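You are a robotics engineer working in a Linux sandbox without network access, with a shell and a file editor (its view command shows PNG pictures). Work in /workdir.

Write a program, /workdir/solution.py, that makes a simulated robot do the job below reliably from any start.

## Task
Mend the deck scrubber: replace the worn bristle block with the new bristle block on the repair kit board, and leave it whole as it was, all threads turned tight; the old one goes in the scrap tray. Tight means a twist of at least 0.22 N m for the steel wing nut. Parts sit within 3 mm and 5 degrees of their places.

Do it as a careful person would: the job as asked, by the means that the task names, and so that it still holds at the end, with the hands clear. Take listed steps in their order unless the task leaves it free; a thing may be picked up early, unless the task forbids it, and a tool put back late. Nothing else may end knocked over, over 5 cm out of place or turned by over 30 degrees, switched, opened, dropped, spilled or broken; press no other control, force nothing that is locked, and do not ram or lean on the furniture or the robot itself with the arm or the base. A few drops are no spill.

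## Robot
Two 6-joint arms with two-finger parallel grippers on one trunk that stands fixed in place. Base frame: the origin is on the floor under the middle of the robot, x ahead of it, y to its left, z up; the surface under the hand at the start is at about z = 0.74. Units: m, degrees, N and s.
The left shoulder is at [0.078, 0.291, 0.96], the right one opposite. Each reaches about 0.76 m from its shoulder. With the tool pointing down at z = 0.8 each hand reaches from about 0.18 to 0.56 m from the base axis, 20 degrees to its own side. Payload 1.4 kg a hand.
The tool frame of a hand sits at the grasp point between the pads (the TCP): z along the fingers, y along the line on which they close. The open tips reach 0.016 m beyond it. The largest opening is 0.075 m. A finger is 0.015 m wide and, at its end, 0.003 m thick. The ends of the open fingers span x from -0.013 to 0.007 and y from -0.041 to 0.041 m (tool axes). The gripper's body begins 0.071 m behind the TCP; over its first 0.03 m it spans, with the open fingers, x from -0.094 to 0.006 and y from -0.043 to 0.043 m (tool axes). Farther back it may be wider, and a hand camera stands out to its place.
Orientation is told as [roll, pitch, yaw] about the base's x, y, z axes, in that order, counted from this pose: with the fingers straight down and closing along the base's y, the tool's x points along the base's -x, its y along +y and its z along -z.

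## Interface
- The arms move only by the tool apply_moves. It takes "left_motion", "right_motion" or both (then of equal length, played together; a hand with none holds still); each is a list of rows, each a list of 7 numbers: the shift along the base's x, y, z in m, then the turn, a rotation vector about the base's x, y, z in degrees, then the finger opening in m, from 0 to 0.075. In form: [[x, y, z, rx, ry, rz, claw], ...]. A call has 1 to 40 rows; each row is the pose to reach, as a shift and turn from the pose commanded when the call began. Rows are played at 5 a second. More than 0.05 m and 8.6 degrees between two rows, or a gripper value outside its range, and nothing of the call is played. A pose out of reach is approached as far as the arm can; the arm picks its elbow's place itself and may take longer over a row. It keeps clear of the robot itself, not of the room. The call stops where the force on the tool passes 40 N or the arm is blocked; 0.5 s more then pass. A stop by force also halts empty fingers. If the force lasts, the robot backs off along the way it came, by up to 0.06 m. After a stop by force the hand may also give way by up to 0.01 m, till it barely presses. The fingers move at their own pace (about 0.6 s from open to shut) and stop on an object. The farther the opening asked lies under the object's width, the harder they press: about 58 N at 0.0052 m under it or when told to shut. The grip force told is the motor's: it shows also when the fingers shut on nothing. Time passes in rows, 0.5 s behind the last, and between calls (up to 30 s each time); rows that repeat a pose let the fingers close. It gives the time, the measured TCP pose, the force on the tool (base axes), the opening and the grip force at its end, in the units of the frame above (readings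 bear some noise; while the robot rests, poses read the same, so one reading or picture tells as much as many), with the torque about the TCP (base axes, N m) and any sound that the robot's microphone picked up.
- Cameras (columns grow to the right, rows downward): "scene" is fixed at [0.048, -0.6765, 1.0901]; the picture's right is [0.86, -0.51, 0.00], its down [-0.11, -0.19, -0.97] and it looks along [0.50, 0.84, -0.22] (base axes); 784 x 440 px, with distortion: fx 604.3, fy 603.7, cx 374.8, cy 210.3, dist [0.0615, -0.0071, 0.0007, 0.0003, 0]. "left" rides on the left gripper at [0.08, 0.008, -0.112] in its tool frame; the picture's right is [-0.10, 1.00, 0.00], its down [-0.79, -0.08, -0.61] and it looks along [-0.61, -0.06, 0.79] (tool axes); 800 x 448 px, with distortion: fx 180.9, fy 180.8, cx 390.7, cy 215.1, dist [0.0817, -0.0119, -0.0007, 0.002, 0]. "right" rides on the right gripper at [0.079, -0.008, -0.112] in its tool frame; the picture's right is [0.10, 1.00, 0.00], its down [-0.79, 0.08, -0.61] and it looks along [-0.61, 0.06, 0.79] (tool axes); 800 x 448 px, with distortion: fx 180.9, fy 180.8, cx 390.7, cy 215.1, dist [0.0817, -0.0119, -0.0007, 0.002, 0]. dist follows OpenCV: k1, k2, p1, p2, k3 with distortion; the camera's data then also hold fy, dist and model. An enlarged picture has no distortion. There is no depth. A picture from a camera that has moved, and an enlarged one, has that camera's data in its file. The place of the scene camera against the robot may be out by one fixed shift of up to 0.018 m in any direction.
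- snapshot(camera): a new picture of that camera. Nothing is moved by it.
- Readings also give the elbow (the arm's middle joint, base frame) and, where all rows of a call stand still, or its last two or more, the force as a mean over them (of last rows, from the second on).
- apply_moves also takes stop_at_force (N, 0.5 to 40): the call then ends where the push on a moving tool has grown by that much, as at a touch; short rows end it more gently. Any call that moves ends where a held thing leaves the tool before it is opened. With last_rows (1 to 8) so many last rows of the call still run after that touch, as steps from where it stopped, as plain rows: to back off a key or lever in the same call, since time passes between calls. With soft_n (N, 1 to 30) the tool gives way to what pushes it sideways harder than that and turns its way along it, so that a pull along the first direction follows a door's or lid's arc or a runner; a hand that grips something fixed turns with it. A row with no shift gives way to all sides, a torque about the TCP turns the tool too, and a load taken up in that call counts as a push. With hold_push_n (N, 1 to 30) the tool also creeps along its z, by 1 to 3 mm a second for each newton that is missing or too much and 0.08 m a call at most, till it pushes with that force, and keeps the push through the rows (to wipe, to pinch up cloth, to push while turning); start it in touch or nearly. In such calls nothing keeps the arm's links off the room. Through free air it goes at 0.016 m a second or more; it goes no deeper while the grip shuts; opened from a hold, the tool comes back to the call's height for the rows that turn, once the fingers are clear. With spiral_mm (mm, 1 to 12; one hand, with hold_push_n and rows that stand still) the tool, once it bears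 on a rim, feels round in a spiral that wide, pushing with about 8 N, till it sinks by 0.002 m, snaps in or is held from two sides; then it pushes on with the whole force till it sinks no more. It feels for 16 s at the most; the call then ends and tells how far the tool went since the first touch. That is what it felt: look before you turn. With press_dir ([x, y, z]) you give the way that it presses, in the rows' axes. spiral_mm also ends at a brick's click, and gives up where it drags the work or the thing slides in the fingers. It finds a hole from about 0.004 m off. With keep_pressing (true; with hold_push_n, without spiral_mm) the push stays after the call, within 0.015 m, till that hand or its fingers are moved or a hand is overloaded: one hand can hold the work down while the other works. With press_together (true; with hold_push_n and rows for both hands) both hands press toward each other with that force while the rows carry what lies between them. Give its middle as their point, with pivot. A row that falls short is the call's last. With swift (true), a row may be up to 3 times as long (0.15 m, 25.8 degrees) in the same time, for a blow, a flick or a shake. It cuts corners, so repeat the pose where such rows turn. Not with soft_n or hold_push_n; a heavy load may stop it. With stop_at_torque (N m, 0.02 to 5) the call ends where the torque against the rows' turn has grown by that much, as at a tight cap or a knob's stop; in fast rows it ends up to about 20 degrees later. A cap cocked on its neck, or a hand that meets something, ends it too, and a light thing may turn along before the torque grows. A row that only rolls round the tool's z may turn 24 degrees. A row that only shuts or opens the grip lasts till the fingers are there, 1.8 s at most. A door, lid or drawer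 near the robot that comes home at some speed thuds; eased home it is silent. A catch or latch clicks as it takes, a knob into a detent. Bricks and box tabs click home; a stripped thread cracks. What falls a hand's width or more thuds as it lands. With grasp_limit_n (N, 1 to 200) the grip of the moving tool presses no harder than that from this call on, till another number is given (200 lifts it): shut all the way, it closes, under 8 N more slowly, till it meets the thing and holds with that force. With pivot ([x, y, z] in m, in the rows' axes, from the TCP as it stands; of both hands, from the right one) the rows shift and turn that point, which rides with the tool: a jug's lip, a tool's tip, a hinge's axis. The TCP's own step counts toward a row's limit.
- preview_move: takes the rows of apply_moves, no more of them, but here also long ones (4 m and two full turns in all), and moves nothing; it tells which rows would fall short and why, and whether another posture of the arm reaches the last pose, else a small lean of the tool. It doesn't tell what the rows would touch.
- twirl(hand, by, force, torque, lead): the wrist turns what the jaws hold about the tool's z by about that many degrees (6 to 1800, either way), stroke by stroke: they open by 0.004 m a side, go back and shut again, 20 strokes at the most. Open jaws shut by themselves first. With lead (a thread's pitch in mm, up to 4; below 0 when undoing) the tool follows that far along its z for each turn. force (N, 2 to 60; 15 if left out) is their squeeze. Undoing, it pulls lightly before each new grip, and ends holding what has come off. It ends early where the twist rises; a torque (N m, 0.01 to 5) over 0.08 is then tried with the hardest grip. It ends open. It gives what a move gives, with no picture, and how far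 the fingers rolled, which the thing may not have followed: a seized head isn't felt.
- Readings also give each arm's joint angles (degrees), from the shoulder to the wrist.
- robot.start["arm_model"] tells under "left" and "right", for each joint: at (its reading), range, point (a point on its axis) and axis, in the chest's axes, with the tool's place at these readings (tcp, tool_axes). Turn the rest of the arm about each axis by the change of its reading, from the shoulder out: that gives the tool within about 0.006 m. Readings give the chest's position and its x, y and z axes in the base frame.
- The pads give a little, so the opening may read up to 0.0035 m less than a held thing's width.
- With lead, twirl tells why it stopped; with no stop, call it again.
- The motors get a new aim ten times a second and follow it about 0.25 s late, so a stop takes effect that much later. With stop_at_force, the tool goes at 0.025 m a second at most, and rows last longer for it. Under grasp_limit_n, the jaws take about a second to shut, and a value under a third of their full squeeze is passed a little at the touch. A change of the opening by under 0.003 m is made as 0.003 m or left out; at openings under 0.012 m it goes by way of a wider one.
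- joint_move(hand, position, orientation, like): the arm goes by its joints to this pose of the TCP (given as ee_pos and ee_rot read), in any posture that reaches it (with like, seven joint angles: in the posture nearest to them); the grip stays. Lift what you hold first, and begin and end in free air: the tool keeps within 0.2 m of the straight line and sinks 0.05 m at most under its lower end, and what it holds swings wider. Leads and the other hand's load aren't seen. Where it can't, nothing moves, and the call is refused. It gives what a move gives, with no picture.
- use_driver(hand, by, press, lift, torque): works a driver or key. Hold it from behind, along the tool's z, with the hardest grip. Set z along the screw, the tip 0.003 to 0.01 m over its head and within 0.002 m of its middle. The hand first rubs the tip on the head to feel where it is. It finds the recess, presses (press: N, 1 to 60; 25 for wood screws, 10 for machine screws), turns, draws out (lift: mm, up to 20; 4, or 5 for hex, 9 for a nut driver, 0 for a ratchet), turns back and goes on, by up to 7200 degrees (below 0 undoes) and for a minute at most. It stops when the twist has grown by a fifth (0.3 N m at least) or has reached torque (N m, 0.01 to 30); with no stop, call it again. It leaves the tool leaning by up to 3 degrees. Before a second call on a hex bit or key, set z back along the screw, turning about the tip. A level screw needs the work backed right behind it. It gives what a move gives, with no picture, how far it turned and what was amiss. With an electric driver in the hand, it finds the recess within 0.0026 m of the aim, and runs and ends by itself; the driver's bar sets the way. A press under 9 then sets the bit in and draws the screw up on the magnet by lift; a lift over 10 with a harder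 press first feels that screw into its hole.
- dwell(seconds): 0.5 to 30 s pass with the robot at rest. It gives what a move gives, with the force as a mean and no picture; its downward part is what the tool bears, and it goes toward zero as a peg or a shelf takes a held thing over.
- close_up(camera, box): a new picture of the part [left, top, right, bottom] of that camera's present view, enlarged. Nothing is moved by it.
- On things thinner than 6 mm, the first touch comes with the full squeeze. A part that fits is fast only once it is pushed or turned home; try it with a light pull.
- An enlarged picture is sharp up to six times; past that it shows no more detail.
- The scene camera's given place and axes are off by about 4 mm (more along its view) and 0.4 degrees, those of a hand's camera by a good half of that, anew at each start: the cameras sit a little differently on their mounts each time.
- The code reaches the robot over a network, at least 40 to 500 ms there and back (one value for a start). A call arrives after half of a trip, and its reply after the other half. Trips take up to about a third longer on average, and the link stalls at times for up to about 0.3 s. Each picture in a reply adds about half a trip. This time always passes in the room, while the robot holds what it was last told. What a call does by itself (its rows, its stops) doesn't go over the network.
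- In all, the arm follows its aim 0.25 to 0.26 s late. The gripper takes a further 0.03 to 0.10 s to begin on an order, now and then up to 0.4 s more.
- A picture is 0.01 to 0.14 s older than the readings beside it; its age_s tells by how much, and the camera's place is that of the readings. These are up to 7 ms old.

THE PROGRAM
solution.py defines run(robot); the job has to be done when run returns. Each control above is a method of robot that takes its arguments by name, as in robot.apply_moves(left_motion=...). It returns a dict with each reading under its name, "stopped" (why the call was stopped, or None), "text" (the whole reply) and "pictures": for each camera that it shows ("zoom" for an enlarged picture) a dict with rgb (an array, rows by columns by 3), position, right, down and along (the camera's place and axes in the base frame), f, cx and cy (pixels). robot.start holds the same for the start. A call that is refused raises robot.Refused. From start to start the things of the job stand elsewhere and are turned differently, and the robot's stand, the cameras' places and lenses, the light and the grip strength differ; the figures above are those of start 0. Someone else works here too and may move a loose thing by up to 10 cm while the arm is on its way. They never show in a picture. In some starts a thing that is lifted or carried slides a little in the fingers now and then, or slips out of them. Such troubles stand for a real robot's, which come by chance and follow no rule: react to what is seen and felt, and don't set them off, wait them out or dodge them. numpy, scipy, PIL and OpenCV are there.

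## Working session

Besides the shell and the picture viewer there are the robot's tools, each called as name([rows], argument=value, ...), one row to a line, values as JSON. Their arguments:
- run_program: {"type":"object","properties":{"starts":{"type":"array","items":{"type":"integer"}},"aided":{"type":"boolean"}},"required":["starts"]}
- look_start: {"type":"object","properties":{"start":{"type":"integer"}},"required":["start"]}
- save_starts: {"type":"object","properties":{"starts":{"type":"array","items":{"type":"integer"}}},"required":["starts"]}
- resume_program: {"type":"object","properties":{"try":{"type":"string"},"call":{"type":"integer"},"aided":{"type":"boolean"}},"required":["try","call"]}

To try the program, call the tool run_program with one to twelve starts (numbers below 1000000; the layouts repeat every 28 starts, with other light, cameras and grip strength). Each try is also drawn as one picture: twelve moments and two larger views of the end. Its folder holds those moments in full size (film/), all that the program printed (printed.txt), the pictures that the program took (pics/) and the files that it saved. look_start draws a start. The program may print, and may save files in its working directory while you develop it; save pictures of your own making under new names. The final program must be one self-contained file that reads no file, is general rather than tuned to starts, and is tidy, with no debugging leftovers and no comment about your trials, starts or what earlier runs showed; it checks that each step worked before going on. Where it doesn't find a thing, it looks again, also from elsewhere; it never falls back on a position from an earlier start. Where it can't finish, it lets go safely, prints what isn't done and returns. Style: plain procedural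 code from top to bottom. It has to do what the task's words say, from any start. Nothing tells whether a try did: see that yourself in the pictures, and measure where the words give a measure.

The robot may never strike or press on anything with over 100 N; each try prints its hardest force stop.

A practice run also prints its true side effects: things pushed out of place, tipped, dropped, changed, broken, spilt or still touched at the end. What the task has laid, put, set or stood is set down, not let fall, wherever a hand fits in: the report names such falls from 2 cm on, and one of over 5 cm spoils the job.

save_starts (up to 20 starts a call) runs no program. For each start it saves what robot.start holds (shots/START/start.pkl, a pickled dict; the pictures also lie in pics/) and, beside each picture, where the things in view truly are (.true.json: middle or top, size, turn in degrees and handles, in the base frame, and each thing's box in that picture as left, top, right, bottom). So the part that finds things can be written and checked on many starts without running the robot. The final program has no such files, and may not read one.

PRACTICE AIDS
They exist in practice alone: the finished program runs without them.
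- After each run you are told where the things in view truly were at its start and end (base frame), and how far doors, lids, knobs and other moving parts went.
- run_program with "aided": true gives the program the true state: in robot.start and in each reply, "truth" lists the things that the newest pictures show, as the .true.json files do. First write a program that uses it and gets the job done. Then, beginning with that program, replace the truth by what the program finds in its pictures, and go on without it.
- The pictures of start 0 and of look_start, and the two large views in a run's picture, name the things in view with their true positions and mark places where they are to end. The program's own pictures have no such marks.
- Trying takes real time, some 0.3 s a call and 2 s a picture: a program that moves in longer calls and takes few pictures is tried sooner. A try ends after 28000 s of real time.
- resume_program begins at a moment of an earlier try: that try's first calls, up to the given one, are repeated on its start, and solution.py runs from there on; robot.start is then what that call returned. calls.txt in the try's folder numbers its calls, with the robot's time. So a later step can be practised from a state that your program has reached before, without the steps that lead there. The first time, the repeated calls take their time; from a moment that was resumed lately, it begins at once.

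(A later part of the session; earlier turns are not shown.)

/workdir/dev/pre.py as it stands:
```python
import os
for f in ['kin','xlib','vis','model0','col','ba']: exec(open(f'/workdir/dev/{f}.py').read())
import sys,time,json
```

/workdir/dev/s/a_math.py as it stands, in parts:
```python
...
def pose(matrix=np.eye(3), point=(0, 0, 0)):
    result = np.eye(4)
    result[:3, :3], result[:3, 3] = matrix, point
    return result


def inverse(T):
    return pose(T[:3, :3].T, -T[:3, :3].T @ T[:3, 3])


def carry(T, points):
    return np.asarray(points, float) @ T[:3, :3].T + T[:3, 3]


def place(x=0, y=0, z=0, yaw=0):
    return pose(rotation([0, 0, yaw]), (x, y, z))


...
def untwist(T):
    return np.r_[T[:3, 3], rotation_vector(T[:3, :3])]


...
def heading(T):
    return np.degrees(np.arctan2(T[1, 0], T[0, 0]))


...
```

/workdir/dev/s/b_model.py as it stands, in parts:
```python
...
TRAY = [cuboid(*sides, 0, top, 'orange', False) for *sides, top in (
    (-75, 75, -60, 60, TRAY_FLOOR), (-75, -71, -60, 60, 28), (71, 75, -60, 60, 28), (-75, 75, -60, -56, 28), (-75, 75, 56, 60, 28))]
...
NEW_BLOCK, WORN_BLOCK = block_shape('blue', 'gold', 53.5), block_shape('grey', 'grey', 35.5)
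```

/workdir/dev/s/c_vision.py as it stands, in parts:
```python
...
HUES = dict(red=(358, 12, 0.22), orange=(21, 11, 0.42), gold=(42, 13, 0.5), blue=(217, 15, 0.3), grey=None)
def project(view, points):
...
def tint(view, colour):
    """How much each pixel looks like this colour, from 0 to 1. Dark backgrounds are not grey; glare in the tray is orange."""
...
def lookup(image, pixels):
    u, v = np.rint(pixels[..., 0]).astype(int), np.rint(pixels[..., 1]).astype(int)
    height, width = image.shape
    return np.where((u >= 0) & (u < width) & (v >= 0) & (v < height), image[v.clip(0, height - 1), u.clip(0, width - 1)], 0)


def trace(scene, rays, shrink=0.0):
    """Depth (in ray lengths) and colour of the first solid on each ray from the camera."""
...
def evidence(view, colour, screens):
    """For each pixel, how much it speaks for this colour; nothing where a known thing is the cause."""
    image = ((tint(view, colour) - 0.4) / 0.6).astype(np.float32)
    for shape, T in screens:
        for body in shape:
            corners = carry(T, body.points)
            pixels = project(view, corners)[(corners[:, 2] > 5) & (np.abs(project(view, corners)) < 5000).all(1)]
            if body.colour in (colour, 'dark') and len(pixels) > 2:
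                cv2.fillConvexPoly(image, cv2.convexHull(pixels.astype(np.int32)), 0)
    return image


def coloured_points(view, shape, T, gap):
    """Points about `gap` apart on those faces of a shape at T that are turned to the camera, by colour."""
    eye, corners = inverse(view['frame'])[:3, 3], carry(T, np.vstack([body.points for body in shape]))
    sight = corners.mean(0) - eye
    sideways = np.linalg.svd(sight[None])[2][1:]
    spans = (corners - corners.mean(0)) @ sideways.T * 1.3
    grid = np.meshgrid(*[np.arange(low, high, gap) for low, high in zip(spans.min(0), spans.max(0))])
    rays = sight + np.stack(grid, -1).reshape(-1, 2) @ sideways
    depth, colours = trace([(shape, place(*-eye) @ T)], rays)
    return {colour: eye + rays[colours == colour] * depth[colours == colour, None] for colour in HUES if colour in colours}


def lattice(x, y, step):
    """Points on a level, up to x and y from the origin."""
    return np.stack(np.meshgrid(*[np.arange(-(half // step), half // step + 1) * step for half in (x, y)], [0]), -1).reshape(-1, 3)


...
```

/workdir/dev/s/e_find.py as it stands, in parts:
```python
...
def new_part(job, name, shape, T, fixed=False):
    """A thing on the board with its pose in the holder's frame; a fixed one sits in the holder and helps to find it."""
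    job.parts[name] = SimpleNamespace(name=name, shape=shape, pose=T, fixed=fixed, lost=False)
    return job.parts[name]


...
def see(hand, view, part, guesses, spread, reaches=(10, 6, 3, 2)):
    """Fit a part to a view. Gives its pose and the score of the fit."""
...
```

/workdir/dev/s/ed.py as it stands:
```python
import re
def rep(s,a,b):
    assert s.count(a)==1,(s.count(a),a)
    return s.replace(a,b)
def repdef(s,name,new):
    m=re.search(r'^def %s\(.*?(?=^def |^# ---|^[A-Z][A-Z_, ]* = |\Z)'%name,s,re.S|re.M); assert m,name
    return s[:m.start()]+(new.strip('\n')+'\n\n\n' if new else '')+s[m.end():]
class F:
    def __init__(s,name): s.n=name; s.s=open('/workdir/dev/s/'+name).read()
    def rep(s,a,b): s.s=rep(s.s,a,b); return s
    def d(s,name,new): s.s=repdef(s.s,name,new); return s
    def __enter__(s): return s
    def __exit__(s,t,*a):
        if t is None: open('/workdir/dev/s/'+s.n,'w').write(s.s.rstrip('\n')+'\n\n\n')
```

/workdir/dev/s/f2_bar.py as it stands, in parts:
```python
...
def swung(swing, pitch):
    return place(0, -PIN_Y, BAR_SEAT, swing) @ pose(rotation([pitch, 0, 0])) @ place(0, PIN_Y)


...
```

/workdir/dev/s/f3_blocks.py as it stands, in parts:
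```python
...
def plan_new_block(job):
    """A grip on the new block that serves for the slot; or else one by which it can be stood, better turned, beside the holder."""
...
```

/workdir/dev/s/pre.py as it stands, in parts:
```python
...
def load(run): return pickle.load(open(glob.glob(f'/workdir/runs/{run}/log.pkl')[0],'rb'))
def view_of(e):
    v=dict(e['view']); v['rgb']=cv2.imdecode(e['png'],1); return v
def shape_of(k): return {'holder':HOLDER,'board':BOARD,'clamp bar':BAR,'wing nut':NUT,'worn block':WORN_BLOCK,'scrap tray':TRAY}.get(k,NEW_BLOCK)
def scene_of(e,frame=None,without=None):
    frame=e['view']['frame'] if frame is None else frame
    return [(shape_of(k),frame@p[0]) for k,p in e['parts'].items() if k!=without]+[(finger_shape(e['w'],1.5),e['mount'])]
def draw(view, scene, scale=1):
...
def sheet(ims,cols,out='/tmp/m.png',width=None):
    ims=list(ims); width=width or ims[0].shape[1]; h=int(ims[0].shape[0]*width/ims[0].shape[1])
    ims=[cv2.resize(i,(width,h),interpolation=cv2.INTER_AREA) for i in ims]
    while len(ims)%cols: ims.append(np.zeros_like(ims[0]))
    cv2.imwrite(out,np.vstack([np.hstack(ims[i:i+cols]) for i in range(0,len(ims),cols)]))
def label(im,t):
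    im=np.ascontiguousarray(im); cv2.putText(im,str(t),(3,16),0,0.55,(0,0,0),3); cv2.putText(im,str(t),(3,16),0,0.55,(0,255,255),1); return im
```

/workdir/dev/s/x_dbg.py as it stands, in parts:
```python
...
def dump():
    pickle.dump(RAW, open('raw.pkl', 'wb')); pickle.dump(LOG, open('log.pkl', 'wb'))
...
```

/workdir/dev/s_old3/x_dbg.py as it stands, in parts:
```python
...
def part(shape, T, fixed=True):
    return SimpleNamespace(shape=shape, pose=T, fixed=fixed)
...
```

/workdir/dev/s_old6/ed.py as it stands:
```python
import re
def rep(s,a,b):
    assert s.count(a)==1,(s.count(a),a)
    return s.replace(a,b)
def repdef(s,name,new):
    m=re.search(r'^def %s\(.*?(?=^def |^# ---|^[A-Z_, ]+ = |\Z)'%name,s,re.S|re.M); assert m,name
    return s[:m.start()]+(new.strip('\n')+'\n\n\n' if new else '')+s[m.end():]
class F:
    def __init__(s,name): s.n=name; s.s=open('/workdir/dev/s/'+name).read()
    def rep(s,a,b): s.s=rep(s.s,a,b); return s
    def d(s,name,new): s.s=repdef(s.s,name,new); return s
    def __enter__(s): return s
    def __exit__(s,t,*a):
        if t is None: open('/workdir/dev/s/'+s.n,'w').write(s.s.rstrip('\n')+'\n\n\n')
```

```bash
cd /workdir/dev/s; cat > t12.py <<'EOF'
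exec(open('/workdir/dev/s/pre.py').read())
import os
jobs={}
for k,run in (('A','037_start6'),('B','037_start4')):
    job,_=pickle.load(open(f'/workdir/runs/{run}/cp_scrap_worn_block.pkl','rb'))
    job.parts['scrap tray'].shape=TRAY; job.parts['worn block'].shape=WORN_BLOCK
    jobs[k]=job; print(k, job.right.belief, {n:untwist(p.pose).round() for n,p in job.parts.items()})
for s in range(28):
    tr={}
    for f in glob.glob(f'/workdir/shots/{s}/pics/*.true.json'):
        J=json.load(open(f)); J=J if isinstance(J,list) else J.get('things',J)
        for t in J: tr.setdefault(t['name'],t)
    if s==0: print(tr)
    nut=[v for k,v in tr.items() if 'nut' in k][0]
    B=nut['centre'][1]<0.03
    H=inverse(place(nut['centre'][0]*1000,nut['centre'][1]*1000,749,45*B))
    nb=tr.get('bristle block')
    if not nb: print(s,'none', list(tr)); continue
    c=carry(H,np.array(nb['centre'])*1000); yaw=nb['yaw']-45*B
    job=jobs['AB'[B]]; out=[]
    t0=time.time()
    for flip in (0,180):
        blk=job.parts.get('new block') or new_part(job,'new block',NEW_BLOCK,place())
        blk.pose=place(c[0],c[1],0,yaw+flip); blk.lost=False
        try: g=plan_new_block(job); out.append((g,job.regrip,round(heading(job.stand))))
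        except Trouble as e: out.append(str(e))
    print(s,'AB'[B],c.round(),round(yaw),out,round(time.time()-t0,1))
EOF
python3 t12.py
```

```text
A [  0.    -0.37  -0.2   -0.17   2.42  -0.99 484.39  38.32 748.6   -1.66] {'board': array([0., 0., 0., 0., 0., 0.]), 'holder': array([0., 0., 0., 0., 0., 0.]), 'clamp bar': array([-77.,   0.,   0.,   0.,   0.,  -0.]), 'wing nut': array([-25.,  60.,  12.,   0.,   0.,   0.]), 'scrap tray': array([ 23., 237.,   0.,   0.,   0.,  -3.]), -84: array([ 34., -84.,  12.,   0.,   0.,   0.]), 28: array([34., 28., 12.,  0.,  0.,  0.]), 84: array([34., 84., 12.,  0.,  0.,  0.]), 'worn block': array([ 23., 237.,   4.,   0.,   0.,  -3.])}
B [  0.     1.31  -0.06   5.65   0.55  -1.84 418.11  13.57 743.96  45.38] {'board': array([0., 0., 0., 0., 0., 0.]), 'holder': array([0., 0., 0., 0., 0., 0.]), 'clamp bar': array([-77.,  -1.,   0.,   0.,   0.,  -0.]), 'wing nut': array([-25.,  60.,  12.,   0.,   0.,   0.]), 'scrap tray': array([ 33., 237.,   0.,   0.,   0.,   0.]), -84: array([ 34., -84.,  12.,   0.,   0.,   0.]), 28: array([34., 28., 12.,  0.,  0.,  0.]), 84: array([34., 84., 12.,  0.,  0.,  0.]), 'worn block': array([ 34., 237.,   4.,   0.,   0.,  -0.])}
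{'bristle block': {'name': 'bristle block', 'centre': [0.51, 0.134, 0.787], 'size': [0.043, 0.08, 0.053], 'yaw': -90.0, 'tilt': 0, 'foot_top_z': [0.761, 0.814], 'box': [324, 243, 376, 287]}, 'clamp bar': {'name': 'clamp bar', 'centre': [0.476, 0.05, 0.772], 'size': [0.244, 0.022, 0.011], 'yaw': -90.0, 'tilt': 0, 'foot_top_z': [0.766, 0.778], 'box': [317, 265, 412, 326]}, 'steel wing nut': {'name': 'steel wing nut', 'centre': [0.476, 0.05, 0.788], 'size': [0.04, 0.017, 0.021], 'yaw': -90.0, 'tilt': 0, 'foot_top_z': [0.777, 0.798], 'box': [352, 272, 367, 290]}, 'worn bristle block': {'name': 'worn bristle block', 'centre': [0.51, 0.022, 0.778], 'size': [0.043, 0.08, 0.035], 'yaw': -90.0, 'tilt': 0, 'foot_top_z': [0.761, 0.796], 'box': [358, 272, 409, 311]}, 'scrap': {'name': 'scrap', 'top': [0.505, 0.285, 0.753], 'size': [0.114, 0.144], 'yaw': -90.0}, 'scrubber holder': {'name': 'scrubber holder', 'centre': [0.497, 0.05, 0.769], 'size': [0.244, 0.115, 0.04], 'yaw': -90.0, 'tilt': 0, 'foot_top_z': [0.749, 0.789], 'box': [303, 264, 453, 339]}, 'repair kit board': {'name': 'repair kit board', 'centre': [0.49, 0.05, 0.747], 'size': [0.62, 0.21, 0.015], 'yaw': -90.0, 'tilt': 0, 'foot_top_z': [0.74, 0.755], 'box': [232, 258, 583, 436]}, 'scrap tray': {'name': 'scrap tray', 'centre': [0.505, 0.285, 0.763], 'size': [0.12, 0.15, 0.028], 'yaw': -90.0, 'tilt': 0, 'foot_top_z': [0.749, 0.777], 'box': [260, 235, 352, 276]}}
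0 A [34. 84. 38.] -90 ['the new block is out of reach', 'the new block is out of reach'] 0.2
1 A [34. 84. 38.] -90 ['the new block is out of reach', 'the new block is out of reach'] 0.2
2 A [34. 84. 38.] -90 ['the new block is out of reach', 'the new block is out of reach'] 0.2
3 B [34. 85. 38.] -90 ['the new block is out of reach', 'the new block is out of reach'] 0.2
4 B [33. 84. 38.] -90 ['the new block is out of reach', 'the new block is out of reach'] 0.2
5 B [33. 84. 38.] -90 ['the new block is out of reach', 'the new block is out of reach'] 0.2
6 A [34. 84. 38.] -90 ['the new block is out of reach', 'the new block is out of reach'] 0.2
7 A [34. 84. 38.] -90 ['the new block is out of reach', 'the new block is out of reach'] 0.2
8 A [34. 84. 38.] -90 ['the new block is out of reach', 'the new block is out of reach'] 0.1
9 B [33. 84. 38.] -90 ['the new block is out of reach', 'the new block is out of reach'] 0.1
10 A [34. 84. 38.] -90 ['the new block is out of reach', 'the new block is out of reach'] 0.2
11 B [34. 85. 38.] -90 ['the new block is out of reach', 'the new block is out of reach'] 0.2
12 A [34. 84. 38.] -90 ['the new block is out of reach', 'the new block is out of reach'] 0.2
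13 A [34. 84. 38.] -90 ['the new block is out of reach', 'the new block is out of reach'] 0.2
14 A [34. 84. 38.] -90 ['the new block is out of reach', 'the new block is out of reach'] 0.2
15 A [34. 84. 38.] -90 ['the new block is out of reach', 'the new block is out of reach'] 0.2
16 A [34. 84. 38.] -90 ['the new block is out of reach', 'the new block is out of reach'] 0.2
17 B [34. 85. 38.] -90 ['the new block is out of reach', 'the new block is out of reach'] 0.1
18 A [34. 84. 38.] -90 ['the new block is out of reach', 'the new block is out of reach'] 0.2
19 A [34. 84. 38.] -90 ['the new block is out of reach', 'the new block is out of reach'] 0.2
20 B [33. 84. 38.] -90 ['the new block is out of reach', 'the new block is out of reach'] 0.1
21 A [34. 84. 38.] -90 ['the new block is out of reach', 'the new block is out of reach'] 0.2
22 A [34. 84. 38.] -90 ['the new block is out of reach', 'the new block is out of reach'] 0.2
23 A [34. 84. 38.] -90 ['the new block is out of reach', 'the new block is out of reach'] 0.2
24 B [33. 84. 38.] -90 ['the new block is out of reach', 'the new block is out of reach'] 0.2
25 A [34. 84. 38.] -90 ['the new block is out of reach', 'the new block is out of reach'] 0.2
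26 A [34. 84. 38.] -90 ['the new block is out of reach', 'the new block is out of reach'] 0.2
27 A [34. 84. 38.] -90 ['the new block is out of reach', 'the new block is out of reach'] 0.1
```

```bash
cd /workdir/dev/s; cat > t12.py <<'EOF'
exec(open('/workdir/dev/s/pre.py').read())
import os
jobs={}
for k,run in (('A','037_start6'),('B','037_start4')):
    job,_=pickle.load(open(f'/workdir/runs/{run}/cp_scrap_worn_block.pkl','rb'))
    job.parts['scrap tray'].shape=TRAY; job.parts['worn block'].shape=WORN_BLOCK
    jobs[k]=job
LAY={}
for s in range(28):
    al=[]
    for f in glob.glob(f'/workdir/shots/{s}/pics/*.true.json'):
        J=json.load(open(f)); J=J if isinstance(J,list) else J.get('things',J)
        al+=J
    nut=[v for v in al if 'nut' in v['name']][0]
    B=nut['centre'][1]<0.03
    H=inverse(place(nut['centre'][0]*1000,nut['centre'][1]*1000,749,45*B))
    nb=[t for t in al if 'block' in t['name'] and carry(H,np.array(t['centre'])*1000)[1]<-130]
    if not nb: print(s,'none'); continue
    nb=nb[0]
    c=carry(H,np.array(nb['centre'])*1000); yaw=nb['yaw']-45*B+90
    LAY[s]=(B,c,yaw)
    job=jobs['AB'[B]]; out=[]
    t0=time.time()
    for flip in (0,180):
        blk=job.parts.get('new block') or new_part(job,'new block',NEW_BLOCK,place())
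        blk.pose=place(c[0],c[1],0,yaw+flip); blk.lost=False
        try: g=plan_new_block(job); out.append((g,job.regrip,round(heading(job.stand))))
        except Trouble as e: out.append(str(e))
    print(s,'AB'[B],c.round(),round(yaw),out,round(time.time()-t0,1))
pickle.dump(LAY,open('/tmp/lay.pkl','wb'))
EOF
python3 t12.py; grep -h "see new block" /workdir/runs/037_start{3,4,5,6}/notes.txt -m1
```

```text
0 A [  66. -265.   26.] 224 [((90, 20), True, 0), ((0, 25), np.False_, 0)] 0.5
1 A [ -39. -218.   26.] 264 [((90, 20), True, 0), ((0, 25), np.False_, 0)] 0.5
2 A [   1. -210.   26.] 44 [((0, 25), np.False_, 0), ((90, 20), True, 0)] 0.5
3 B [  -1. -256.   26.] 47 [((-90, 20), True, 0), ((90, 20), True, -30)] 0.7
4 B [   1. -213.   26.] 215 [((90, 20), True, -30), ((0, 30), np.False_, 0)] 0.9
5 B [ -11. -206.   26.] -40 [((0, 20), np.False_, 0), ((-90, 20), True, 0)] 0.4
6 A [  93. -229.   26.] 226 [((90, 20), True, 0), ((0, 25), np.False_, 0)] 0.5
7 A [  78. -195.   26.] 142 [((-90, 20), True, 0), ((0, 25), np.False_, 0)] 0.5
8 A [  75. -190.   26.] 12 [((0, 25), np.False_, 0), ((90, 20), True, 0)] 0.4
9 B [ -16. -197.   26.] -112 [((0, 25), np.False_, 0), ((-90, 20), np.True_, 0)] 0.5
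10 A [  91. -270.   26.] 185 [((90, 20), True, 0), ((0, 25), np.False_, 0)] 0.5
11 B [  10. -273.   26.] -22 [((0, 30), np.False_, 0), ((180, 25), True, 60)] 0.9
12 A [  42. -251.   26.] 205 [((90, 20), True, 0), ((0, 25), np.False_, 0)] 0.4
13 A [ 110. -232.   26.] 214 [((90, 20), True, 0), ((0, 25), np.False_, 0)] 0.4
14 A [  83. -249.   26.] 262 [((90, 20), True, 0), ((0, 25), np.False_, 0)] 0.4
15 A [ 113. -231.   26.] 122 [((-90, 20), True, 0), ((90, 20), np.True_, 0)] 0.5
16 A [  90. -235.   26.] 141 [((-90, 20), True, 0), ((0, 25), np.False_, 0)] 0.5
17 B [ -13. -219.   26.] 35 [((0, 25), np.False_, 0), ((90, 20), True, -30)] 1.0
18 A [  19. -248.   26.] 168 [((-90, 20), True, 0), ((0, 25), np.False_, 0)] 0.4
19 A [ 111. -232.   26.] 152 [((-90, 20), True, 0), ((0, 25), np.False_, 0)] 0.5
20 B [ -24. -177.   26.] -91 [((0, 20), np.False_, 0), ((0, 20), np.False_, 0)] 0.5
21 A [  86. -274.   26.] 145 [((-90, 20), True, 0), ((0, 25), np.False_, 0)] 0.5
22 A [ -27. -250.   26.] 214 [((90, 20), True, 0), ((0, 25), np.False_, 0)] 0.4
23 A [  77. -202.   26.] -85 [((90, 20), True, 0), ((0, 25), np.False_, 0)] 0.5
24 B [ -16. -182.   26.] -105 [((0, 20), np.False_, 0), ((0, 20), np.False_, 0)] 0.5
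25 A [  73. -238.   26.] 164 [((-90, 20), True, 0), ((0, 25), np.False_, 0)] 0.5
26 A [  51. -266.   26.] 52 [((0, 25), np.False_, 0), ((90, 20), True, 0)] 0.5
27 A [  89. -171.   26.] 192 [((180, 20), True, -60), ((0, 25), np.False_, 0)] 1.0
see new block [  -0.15 -256.81   -0.98    1.26    0.33   47.3 ] 0.67
see new block [   1.75 -214.26    0.56    0.95    1.05 -144.03] 0.53
see new block [  -8.75 -207.72   -1.19    0.1    -0.06  -39.97] 0.62
see new block [  92.17 -230.86    1.09   -0.47    0.26 -134.22] 0.63
```

```bash
cd /workdir/dev/s; cat > t13.py <<'EOF'
exec(open('/workdir/dev/s/pre.py').read())
jobs={}
for k,run in (('A','037_start6'),('B','037_start4')):
    job,_=pickle.load(open(f'/workdir/runs/{run}/cp_scrap_worn_block.pkl','rb'))
    job.parts['scrap tray'].shape=TRAY; job.parts['worn block'].shape=WORN_BLOCK
    jobs[k]=job
    blk=new_part(job,'new block',NEW_BLOCK,place())
    print(k)
    for x in (-130,-80,-20,40,100,160,210):
        row=[]
        for y in (-180,-230,-280,-330,-370):
            s=''
            for yaw in (0,90,180,270):
                blk.pose=place(x,y,0 if -91<x<118 and y>-310 else -9,yaw+20)
                try: g=plan_new_block(job); s+='r' if job.regrip else 'd'
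                except Trouble: s+='-'
            row.append(s)
        print(x,row,flush=True)
EOF
python3 t13.py
```

```text
A
-130 ['ddrd', 'ddrd', 'ddrd', 'ddrd', 'drrd']
-80 ['ddrd', 'ddrd', 'ddrd', 'ddrd', 'drrd']
-20 ['ddrd', 'ddrd', 'ddrd', 'ddrd', 'drrd']
40 ['ddrd', 'ddrd', 'ddrd', 'ddrd', 'drrd']
100 ['drrr', 'drrr', 'drrd', 'drrd', 'drrd']
160 ['drrr', 'drrr', 'drrr', 'drrr', 'drrr']
210 ['drrr', 'drrr', 'drrr', 'drrr', 'drrr']
B
-130 ['drrd', 'drrd', 'drrd', 'drrd', 'drrd']
-80 ['drrd', 'drrd', 'drrd', 'drrd', 'drrd']
-20 ['drrd', 'drrd', 'drrd', 'rrrd', 'rrrd']
40 ['drrd', 'drrr', 'drrd', '--rd', '-rr-']
100 ['drrr', '-rr-', '----', '----', '----']
160 ['----', '----', '----', '----', '----']
210 ['----', '----', '----', '----', '----']
```

```bash
cd /workdir/dev/s; grep -n "TROUBLE\|#8[5-9]\|#9[0-3]" /workdir/runs/037_start17/notes.txt | head -30; cat ov.py; python3 ov.py 037_start17 87 88 89 90
```

```text
238:      #85 c268 t439
240:      #86 c269 t439
243:      #87 c271 t441
246:TROUBLE the clamp bar slipped out of the fingers 442.9
249:      #88 c277 t447
251:      #89 c277 t447
253:      #90 c280 t453
255:      #91 c280 t453
257:      #92 c282 t456
259:      #93 c282 t456
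272:TROUBLE the clamp bar is not where it was 471.4
286:TROUBLE the clamp bar is not where it was 484.4
298:TROUBLE the left hand has lost sight of the holder 497.0
311:TROUBLE the clamp bar is not where it was 506.6
exec(open('/workdir/dev/s/pre.py').read())
log=load(sys.argv[1]); idx=[int(i) for i in sys.argv[2:]]
sheet([label(draw(view_of(log[i]),scene_of(log[i])),f"{i} {log[i]['hand']} {log[i]['tag']} t={log[i]['t']} {log[i]['score']:.2f}") for i in idx],min(2,len(idx)))
```

View /tmp/m.png

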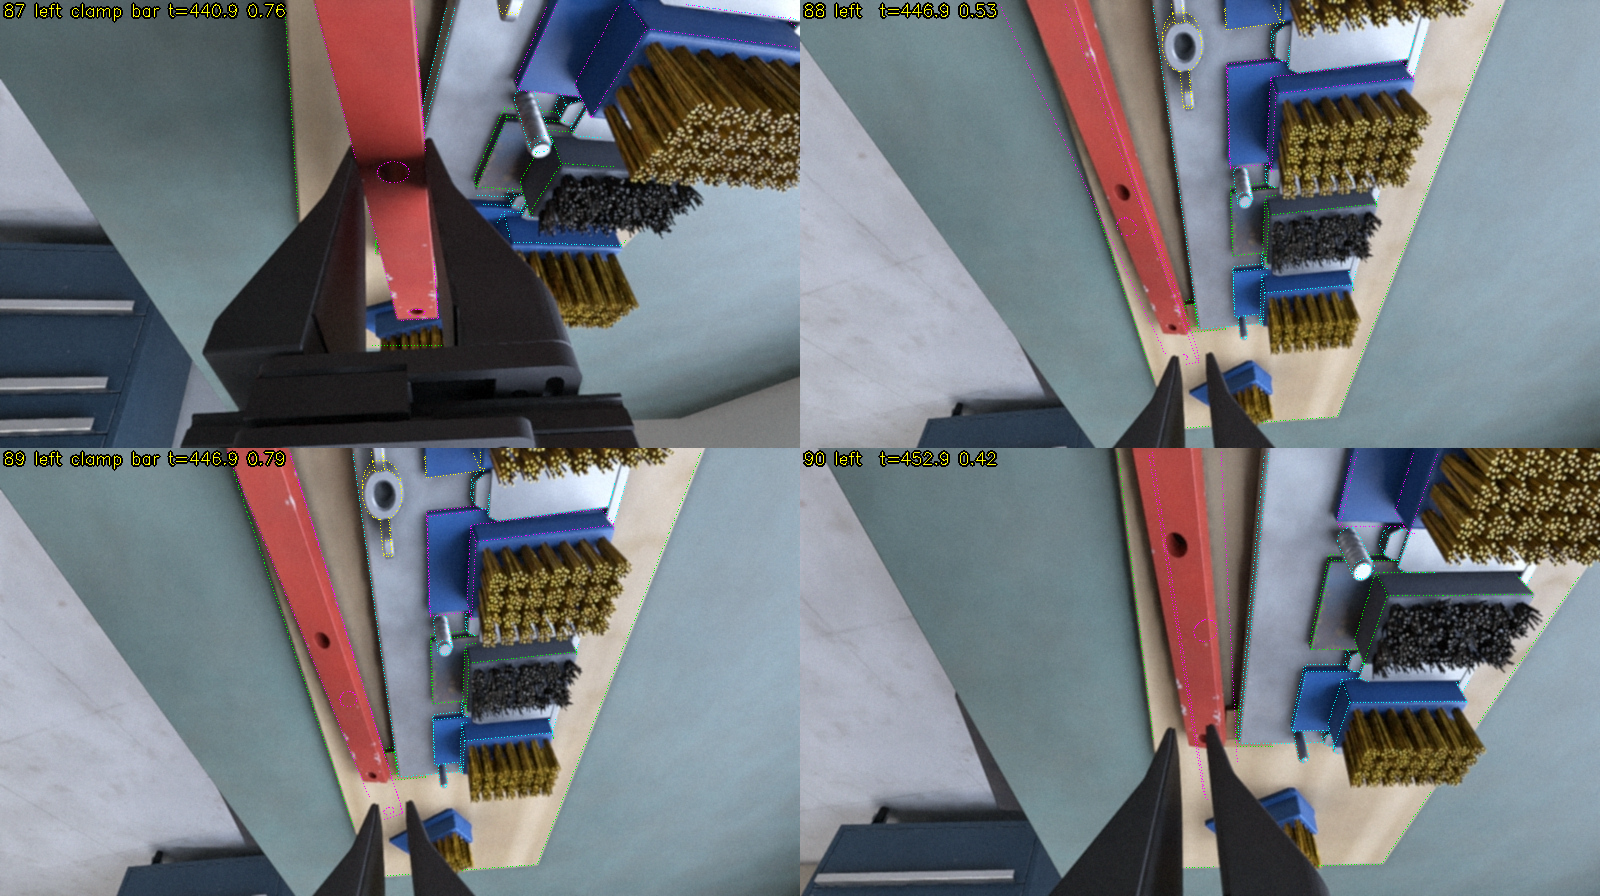

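```bash
sed -n 232,275p /workdir/runs/037_start17/notes.txt | cut -c1-220
```

```text
look left [-0.56 -0.13 -0.95 -0.21 -0.67  0.11] [0.51 0.52 0.51] 577
      #83 c265 t438
see clamp bar [-38.38  -7.3   37.14  -0.38  -1.43  20.63] 0.74
      #84 c266 t438
   held clamp bar [ 0.12  0.4  -0.34 -0.34 -0.78  0.05] all [ 0.41  2.59  2.06 -0.32 -0.9  -0.12] w 21.8 at [-38.38  -7.3   37.14] 0.74
look left [ 0.29  0.18 -0.14 -0.12 -0.41  0.19] [0.51 0.51 0.51] 579
      #85 c268 t439
see clamp bar [-38.53  -9.45  39.63  -0.54   3.24  20.77] 0.73
      #86 c269 t439
   held clamp bar [-0.65 -1.24 -0.73  0.19  3.24 -0.04] all [-0.23  1.35  1.33 -0.12  2.34 -0.16] w 21.8 at [-38.53  -9.45  39.63] 0.73
see clamp bar [-52.29  -5.24  40.22   0.05  -1.95  14.11] 0.76
      #87 c271 t441
   held clamp bar [ 0.55  1.2   0.87 -0.31 -2.37  0.11] all [ 0.36  2.54  2.18 -0.44 -0.03 -0.04] w 21.8 at [-52.29  -5.24  40.22] 0.76
EVENT 272 442.9 None stopped in row 2 (left hand): the held thing left the tool; the commanded pose is now the measured one
TROUBLE the clamp bar slipped out of the fingers 442.9
CHECKPOINT trouble272 call 272 t 442.9
look left [ 0.66  0.03 -0.47 -0.27  0.15 -0.3 ] [0.53 0.52 0.53] 506
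      #88 c277 t447
see clamp bar [-60.72 -29.36  21.22  -0.3   11.75   5.75] 0.79
      #89 c277 t447
look left [-2.15  0.2   1.47  0.25  0.07  0.16] [0.4  0.39 0.4  0.4  0.42 0.4  0.31 0.22 0.29 0.29] 510
      #90 c280 t453
see clamp bar [-65.67 -30.65  19.61  -1.23   7.89   6.2 ] 0.78
      #91 c280 t453
look left [ 2.68  0.49 -1.45  0.13 -0.42 -0.31] [0.35 0.32 0.2  0.49] 553
      #92 c282 t456
see clamp bar [-66.22 -38.19  20.19  -1.54  24.29   5.7 ] 0.62
      #93 c282 t456
   descend [-0.33 -0.59 -0.45]
MISSED t 460.5 tip [-66.4  -38.19  24.37] yaw -84.2 lag [ 0.37  0.58 -2.37] F [-0.33  5.65  1.6 ] w 0.0 41.3  
look left [ 0.1  -0.39 -0.19  0.15 -0.21  0.14] [0.5  0.49 0.35] 563
      #94 c289 t464
see clamp bar [-63.82 -44.13  13.16  -1.62   8.43   5.91] 0.71
      #95 c289 t464
   descend [ 0.21 -0.03 -0.78]
MISSED t 468.4 tip [-63.8  -43.43  17.19] yaw -84.04 lag [ 0.03 -0.29 -2.65] F [-0.14 -0.43  1.7 ] w 0.0 41.2  
look left [-1.69  0.22 -0.42  0.02 -0.15 -0.18] [0.35 0.49 0.31] 584
      #96 c296 t471
see clamp bar [-70.42 -51.05  17.76   0.82  12.61   3.79] 0.41
      #97 c296 t471
TROUBLE the clamp bar is not where it was 471.4
CHECKPOINT trouble296 call 296 t 471.4
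look left [ 0.67 -0.69  1.38 -0.38  0.57 -0.01] [0.53 0.54 0.53] 498
      #98 c300 t475
```

```bash
cd /workdir/dev/s; cat > t14.py <<'EOF'
exec(open('/workdir/dev/s/pre.py').read())
def fake(e):
    job=SimpleNamespace(parts={},reply={e['hand']+'_gripper_width':e['w']/1000,'time':0})
    for k,(T,fx) in e['parts'].items(): new_part(job,k,shape_of(k),T,fx)
    hand=SimpleNamespace(job=job,name=e['hand'],mount=e['mount'],load=None)
    return job,hand
record=lambda *a:None
note=print
def tryfind(e,name,means,start,there,seats=()):
    job,hand=fake(e); part=job.parts.get(name) or new_part(job,name,shape_of(name),start); part.pose=start; part.lost=True
    v=view_of(e); t0=time.time()
    guesses=[part.pose,*seats,*means(hand,v,part,there)]
    T,score=see(hand,v,part,guesses,(4,4,0.5,1,1,4),(8,5,3,2))
    print(name,len(guesses),round(time.time()-t0,1))
    e=dict(e,parts=dict(e['parts'],**{name:(T,False)}))
    return label(draw(v,scene_of(e)),'%s %.2f'%(untwist(T).round(),score))
if __name__=='__main__' and 't14' in sys.argv[0]:
    log=load('037_start17'); ims=[]
    for i in (88,90,92,98):
        ims.append(tryfind(log[i],'clamp bar',by_colour,place(-55,-5,0,12),place(-55,-5,0,0),[swung(0,0)]))
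    sheet(ims,2)
EOF
python3 t14.py
```

```text
   merits [0.86 0.77 0.72]
see clamp bar [-61.34 -44.41   3.58   1.52 -19.49   5.51] 0.7028562538477319
clamp bar 17 2.3
   merits [0.74 0.73 0.68]
see clamp bar [ -58.55  -80.39    2.64   30.43    3.41 -171.48] 0.7590322630155413
clamp bar 17 2.3
   merits [0.84 0.81 0.67]
see clamp bar [ -60.05  -58.36    2.83   29.65    1.16 -171.68] 0.7363313528550458
clamp bar 17 1.9
   merits [0.81 0.73 0.64]
see clamp bar [-68.8  -42.25  -0.11  -0.24  -2.     3.73] 0.6591452002371275
clamp bar 17 2.0
```

View /tmp/m.png

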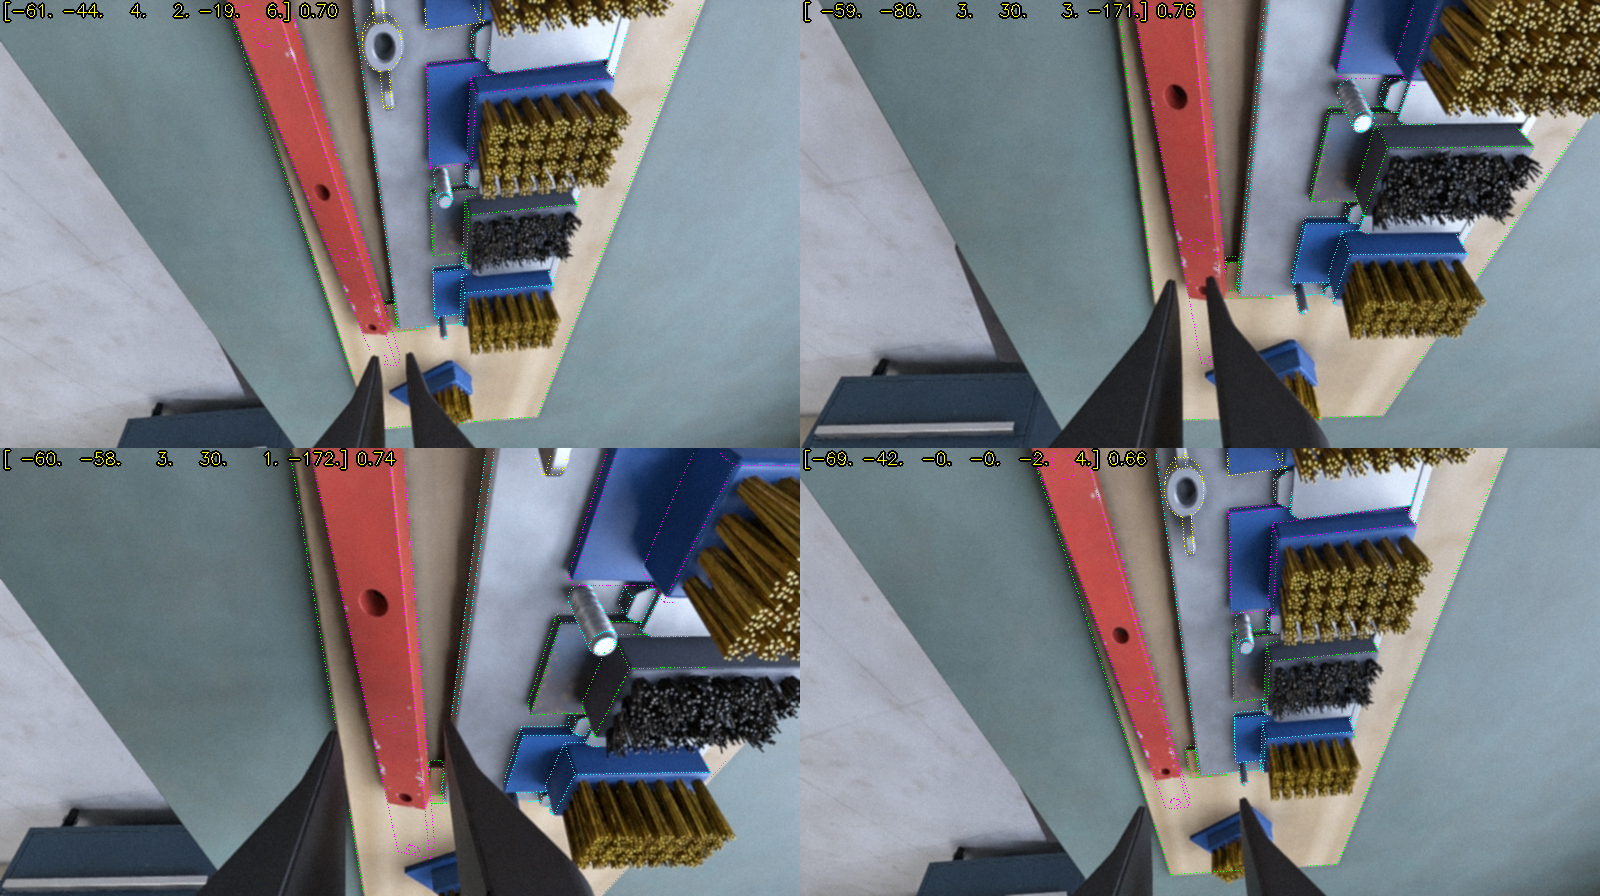

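```bash
ls /workdir/runs/037_start17; grep -i -A30 "true\|truly" /workdir/runs/037_start17/*.txt | grep -i "bar" | head; 
```

```text
calls.txt
cp_take_nut_off.pkl
cp_trouble272.pkl
cp_trouble296.pkl
cp_trouble305.pkl
cp_trouble314.pkl
cp_trouble322.pkl
cp_unscrew.pkl
film
film.png
log.pkl
notes.txt
pics
printed.txt
raw.pkl
solution.py
```

```bash
cd /workdir/dev/s; cat > /tmp/e5.py <<'EOF'
exec(open('/workdir/dev/s/ed.py').read())
with F('c_vision.py') as f:
    f.d('search','''
def search(view, shape, T, screens, reach, step, turns):
    """Slide a shape about on its level and turn it, to where its colours fit best. Gives the pose and its merit (up to 1)."""
    shifts = lattice(reach, reach, step)[:, None]
    images = {colour: evidence(view, colour, screens) for colour in HUES if any(body.colour == colour for body in shape)}
    size = np.ptp(np.vstack([body.points for body in shape]), axis=0)
    found = []
    for turn in turns:
        turned, score, total = place(*T[:3, 3], turn) @ pose(T[:3, :3]), 0, 0
        for colour, points in coloured_points(view, shape, turned, np.sqrt(size[0] * size[1]) / 15).items():
            seen = carry(view['frame'], points + shifts)
            area = (carry(view['frame'], points)[:, 2].clip(20) / seen[..., 2].clip(20)) ** 3
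            score, total = score + (area * lookup(images[colour], project(view, seen))).sum(1), total + area.sum(1)
        best = score.argmax()
        found.append((score[best], place(*shifts[best, 0]) @ turned, score[best] / total[best]))
    return max(found, key=lambda entry: entry[0])[1:]
''')
EOF
python3 /tmp/e5.py; python3 t14.py
```

```text
   merits [0.4  0.45 0.34]
see clamp bar [-74.05  56.54   0.36  -1.14  -1.01   6.26] 0.4264713521237279
clamp bar 17 1.8
   merits [0.3  0.32 0.25]
see clamp bar [ -74.4    58.91    0.01   -0.76   -0.19 -173.75] 0.5652842789007587
clamp bar 17 2.0
   merits [0.19 0.21 0.2 ]
see clamp bar [ -74.92   80.75    0.01   -0.21   -0.09 -174.15] 0.5289405146646522
clamp bar 7 2.1
   merits [0.24 0.21 0.23]
see clamp bar [-78.65 110.44  -0.02   0.03  -1.37   3.74] 0.7808752793725342
clamp bar 17 2.2
```

```bash
cd /workdir/dev/s; cat > /tmp/e5.py <<'EOF'
exec(open('/workdir/dev/s/ed.py').read())
with F('c_vision.py') as f:
    f.d('search','''
def search(view, shape, T, screens, reach, step, turns):
    """Slide a shape about on its level and turn it, to where its colours fit best. Gives the pose and its merit (up to 1)."""
    shifts = lattice(reach, reach, step)[:, None]
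    images = {colour: evidence(view, colour, screens) for colour in HUES if any(body.colour == colour for body in shape)}
    size = np.ptp(np.vstack([body.points for body in shape]), axis=0)
    found = []
    for turn in turns:
        turned = place(*T[:3, 3], turn) @ pose(T[:3, :3])
        patches = coloured_points(view, shape, turned, np.sqrt(size[0] * size[1]) / 15)
        score = sum(lookup(images[colour], project(view, carry(view['frame'], points + shifts))).sum(1)
                    for colour, points in patches.items())
        found.append((score.max(), place(*shifts[score.argmax(), 0]) @ turned, sum(map(len, patches.values()))))
    score, T, count = max(found, key=lambda entry: entry[0])
    return T, score / count
''')
    f.rep("((tint(view, colour) - 0.4) / 0.6)","((tint(view, colour) - NEUTRAL.get(colour, 0.4)) / (1 - NEUTRAL.get(colour, 0.4)))")
    f.rep("HUES = ","NEUTRAL = dict(red=0.62)\nHUES = ")
EOF
python3 /tmp/e5.py; python3 t14.py; grep -h "^holder" /workdir/runs/037*/notes.txt | awk '{print $NF}' | sort | tr '\n' ' '
```

```text
   merits [0.79 0.66 0.59]
see clamp bar [-62.97 -35.78   2.98  -0.43 -10.99   6.23] 0.7373854517407215
clamp bar 17 1.9
   merits [0.71 0.69 0.62]
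see clamp bar [ -58.11  -84.15    3.44   30.47    2.87 -171.41] 0.7508629295564986
clamp bar 17 1.9
   merits [0.76 0.71 0.48]
see clamp bar [ -60.05  -58.36    2.83   29.65    1.16 -171.68] 0.7363313528550458
clamp bar 17 2.2
   merits [0.72 0.61 0.46]
see clamp bar [ -71.33   -2.87   -0.17    3.06    0.39 -176.4 ] 0.8079995467428805
clamp bar 17 1.9
0.27 0.32 0.33 0.34 0.34 0.35 0.35 0.37 0.37 0.38 0.39 0.4 0.4 0.4 0.41 0.41 0.42 0.43 0.44 0.44 0.44 0.45 0.45 0.46 0.46 0.49 0.49 0.51 0.53 0.55 0.64 
```

```bash
cd /workdir/dev/s; cat > /tmp/e5.py <<'EOF'
exec(open('/workdir/dev/s/ed.py').read())
with F('c_vision.py') as f:
    f.d('coloured_points','''
def coloured_points(view, shape, T, gap):
    """Points about `gap` apart on those faces of a shape at T that are turned to the camera, by colour."""
    corners = carry(T, np.vstack([body.points for body in shape]))
    sight = 100 * (corners.mean(0) - inverse(view['frame'])[:3, 3])
    eye, sideways = corners.mean(0) - sight, np.linalg.svd(sight[None])[2][1:]
    spans = (corners - corners.mean(0)) @ sideways.T
    grid = np.meshgrid(*[np.arange(low + gap / 2, high, gap) for low, high in zip(spans.min(0), spans.max(0))])
    rays = sight + np.stack(grid, -1).reshape(-1, 2) @ sideways
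    depth, colours = trace([(shape, place(*-eye) @ T)], rays)
    return {colour: eye + rays[colours == colour] * depth[colours == colour, None] for colour in HUES if colour in colours}
''')
    f.rep("((tint(view, colour) - NEUTRAL.get(colour, 0.4)) / (1 - NEUTRAL.get(colour, 0.4)))","((tint(view, colour) - NEUTRAL) / (1 - NEUTRAL))")
    f.rep("NEUTRAL = dict(red=0.62)","NEUTRAL = 0.58")
EOF
python3 /tmp/e5.py; python3 t14.py
```

```text
   merits [0.8  0.69 0.48]
see clamp bar [-65.84  -2.05   2.93   1.27 -19.29   5.61] 0.8582110328697418
clamp bar 17 2.1
   merits [0.58 0.54 0.46]
see clamp bar [-67.6   -3.19   0.    -0.     0.54   6.26] 0.5881709884918743
clamp bar 17 1.7
   merits [0.63 0.58 0.41]
see clamp bar [-67.52   8.59  -0.01   0.03   0.13   5.88] 0.541548373422005
clamp bar 17 1.7
   merits [0.79 0.7  0.55]
see clamp bar [ -71.33   -2.87   -0.17    3.06    0.39 -176.4 ] 0.8079995467428805
clamp bar 17 1.8
```

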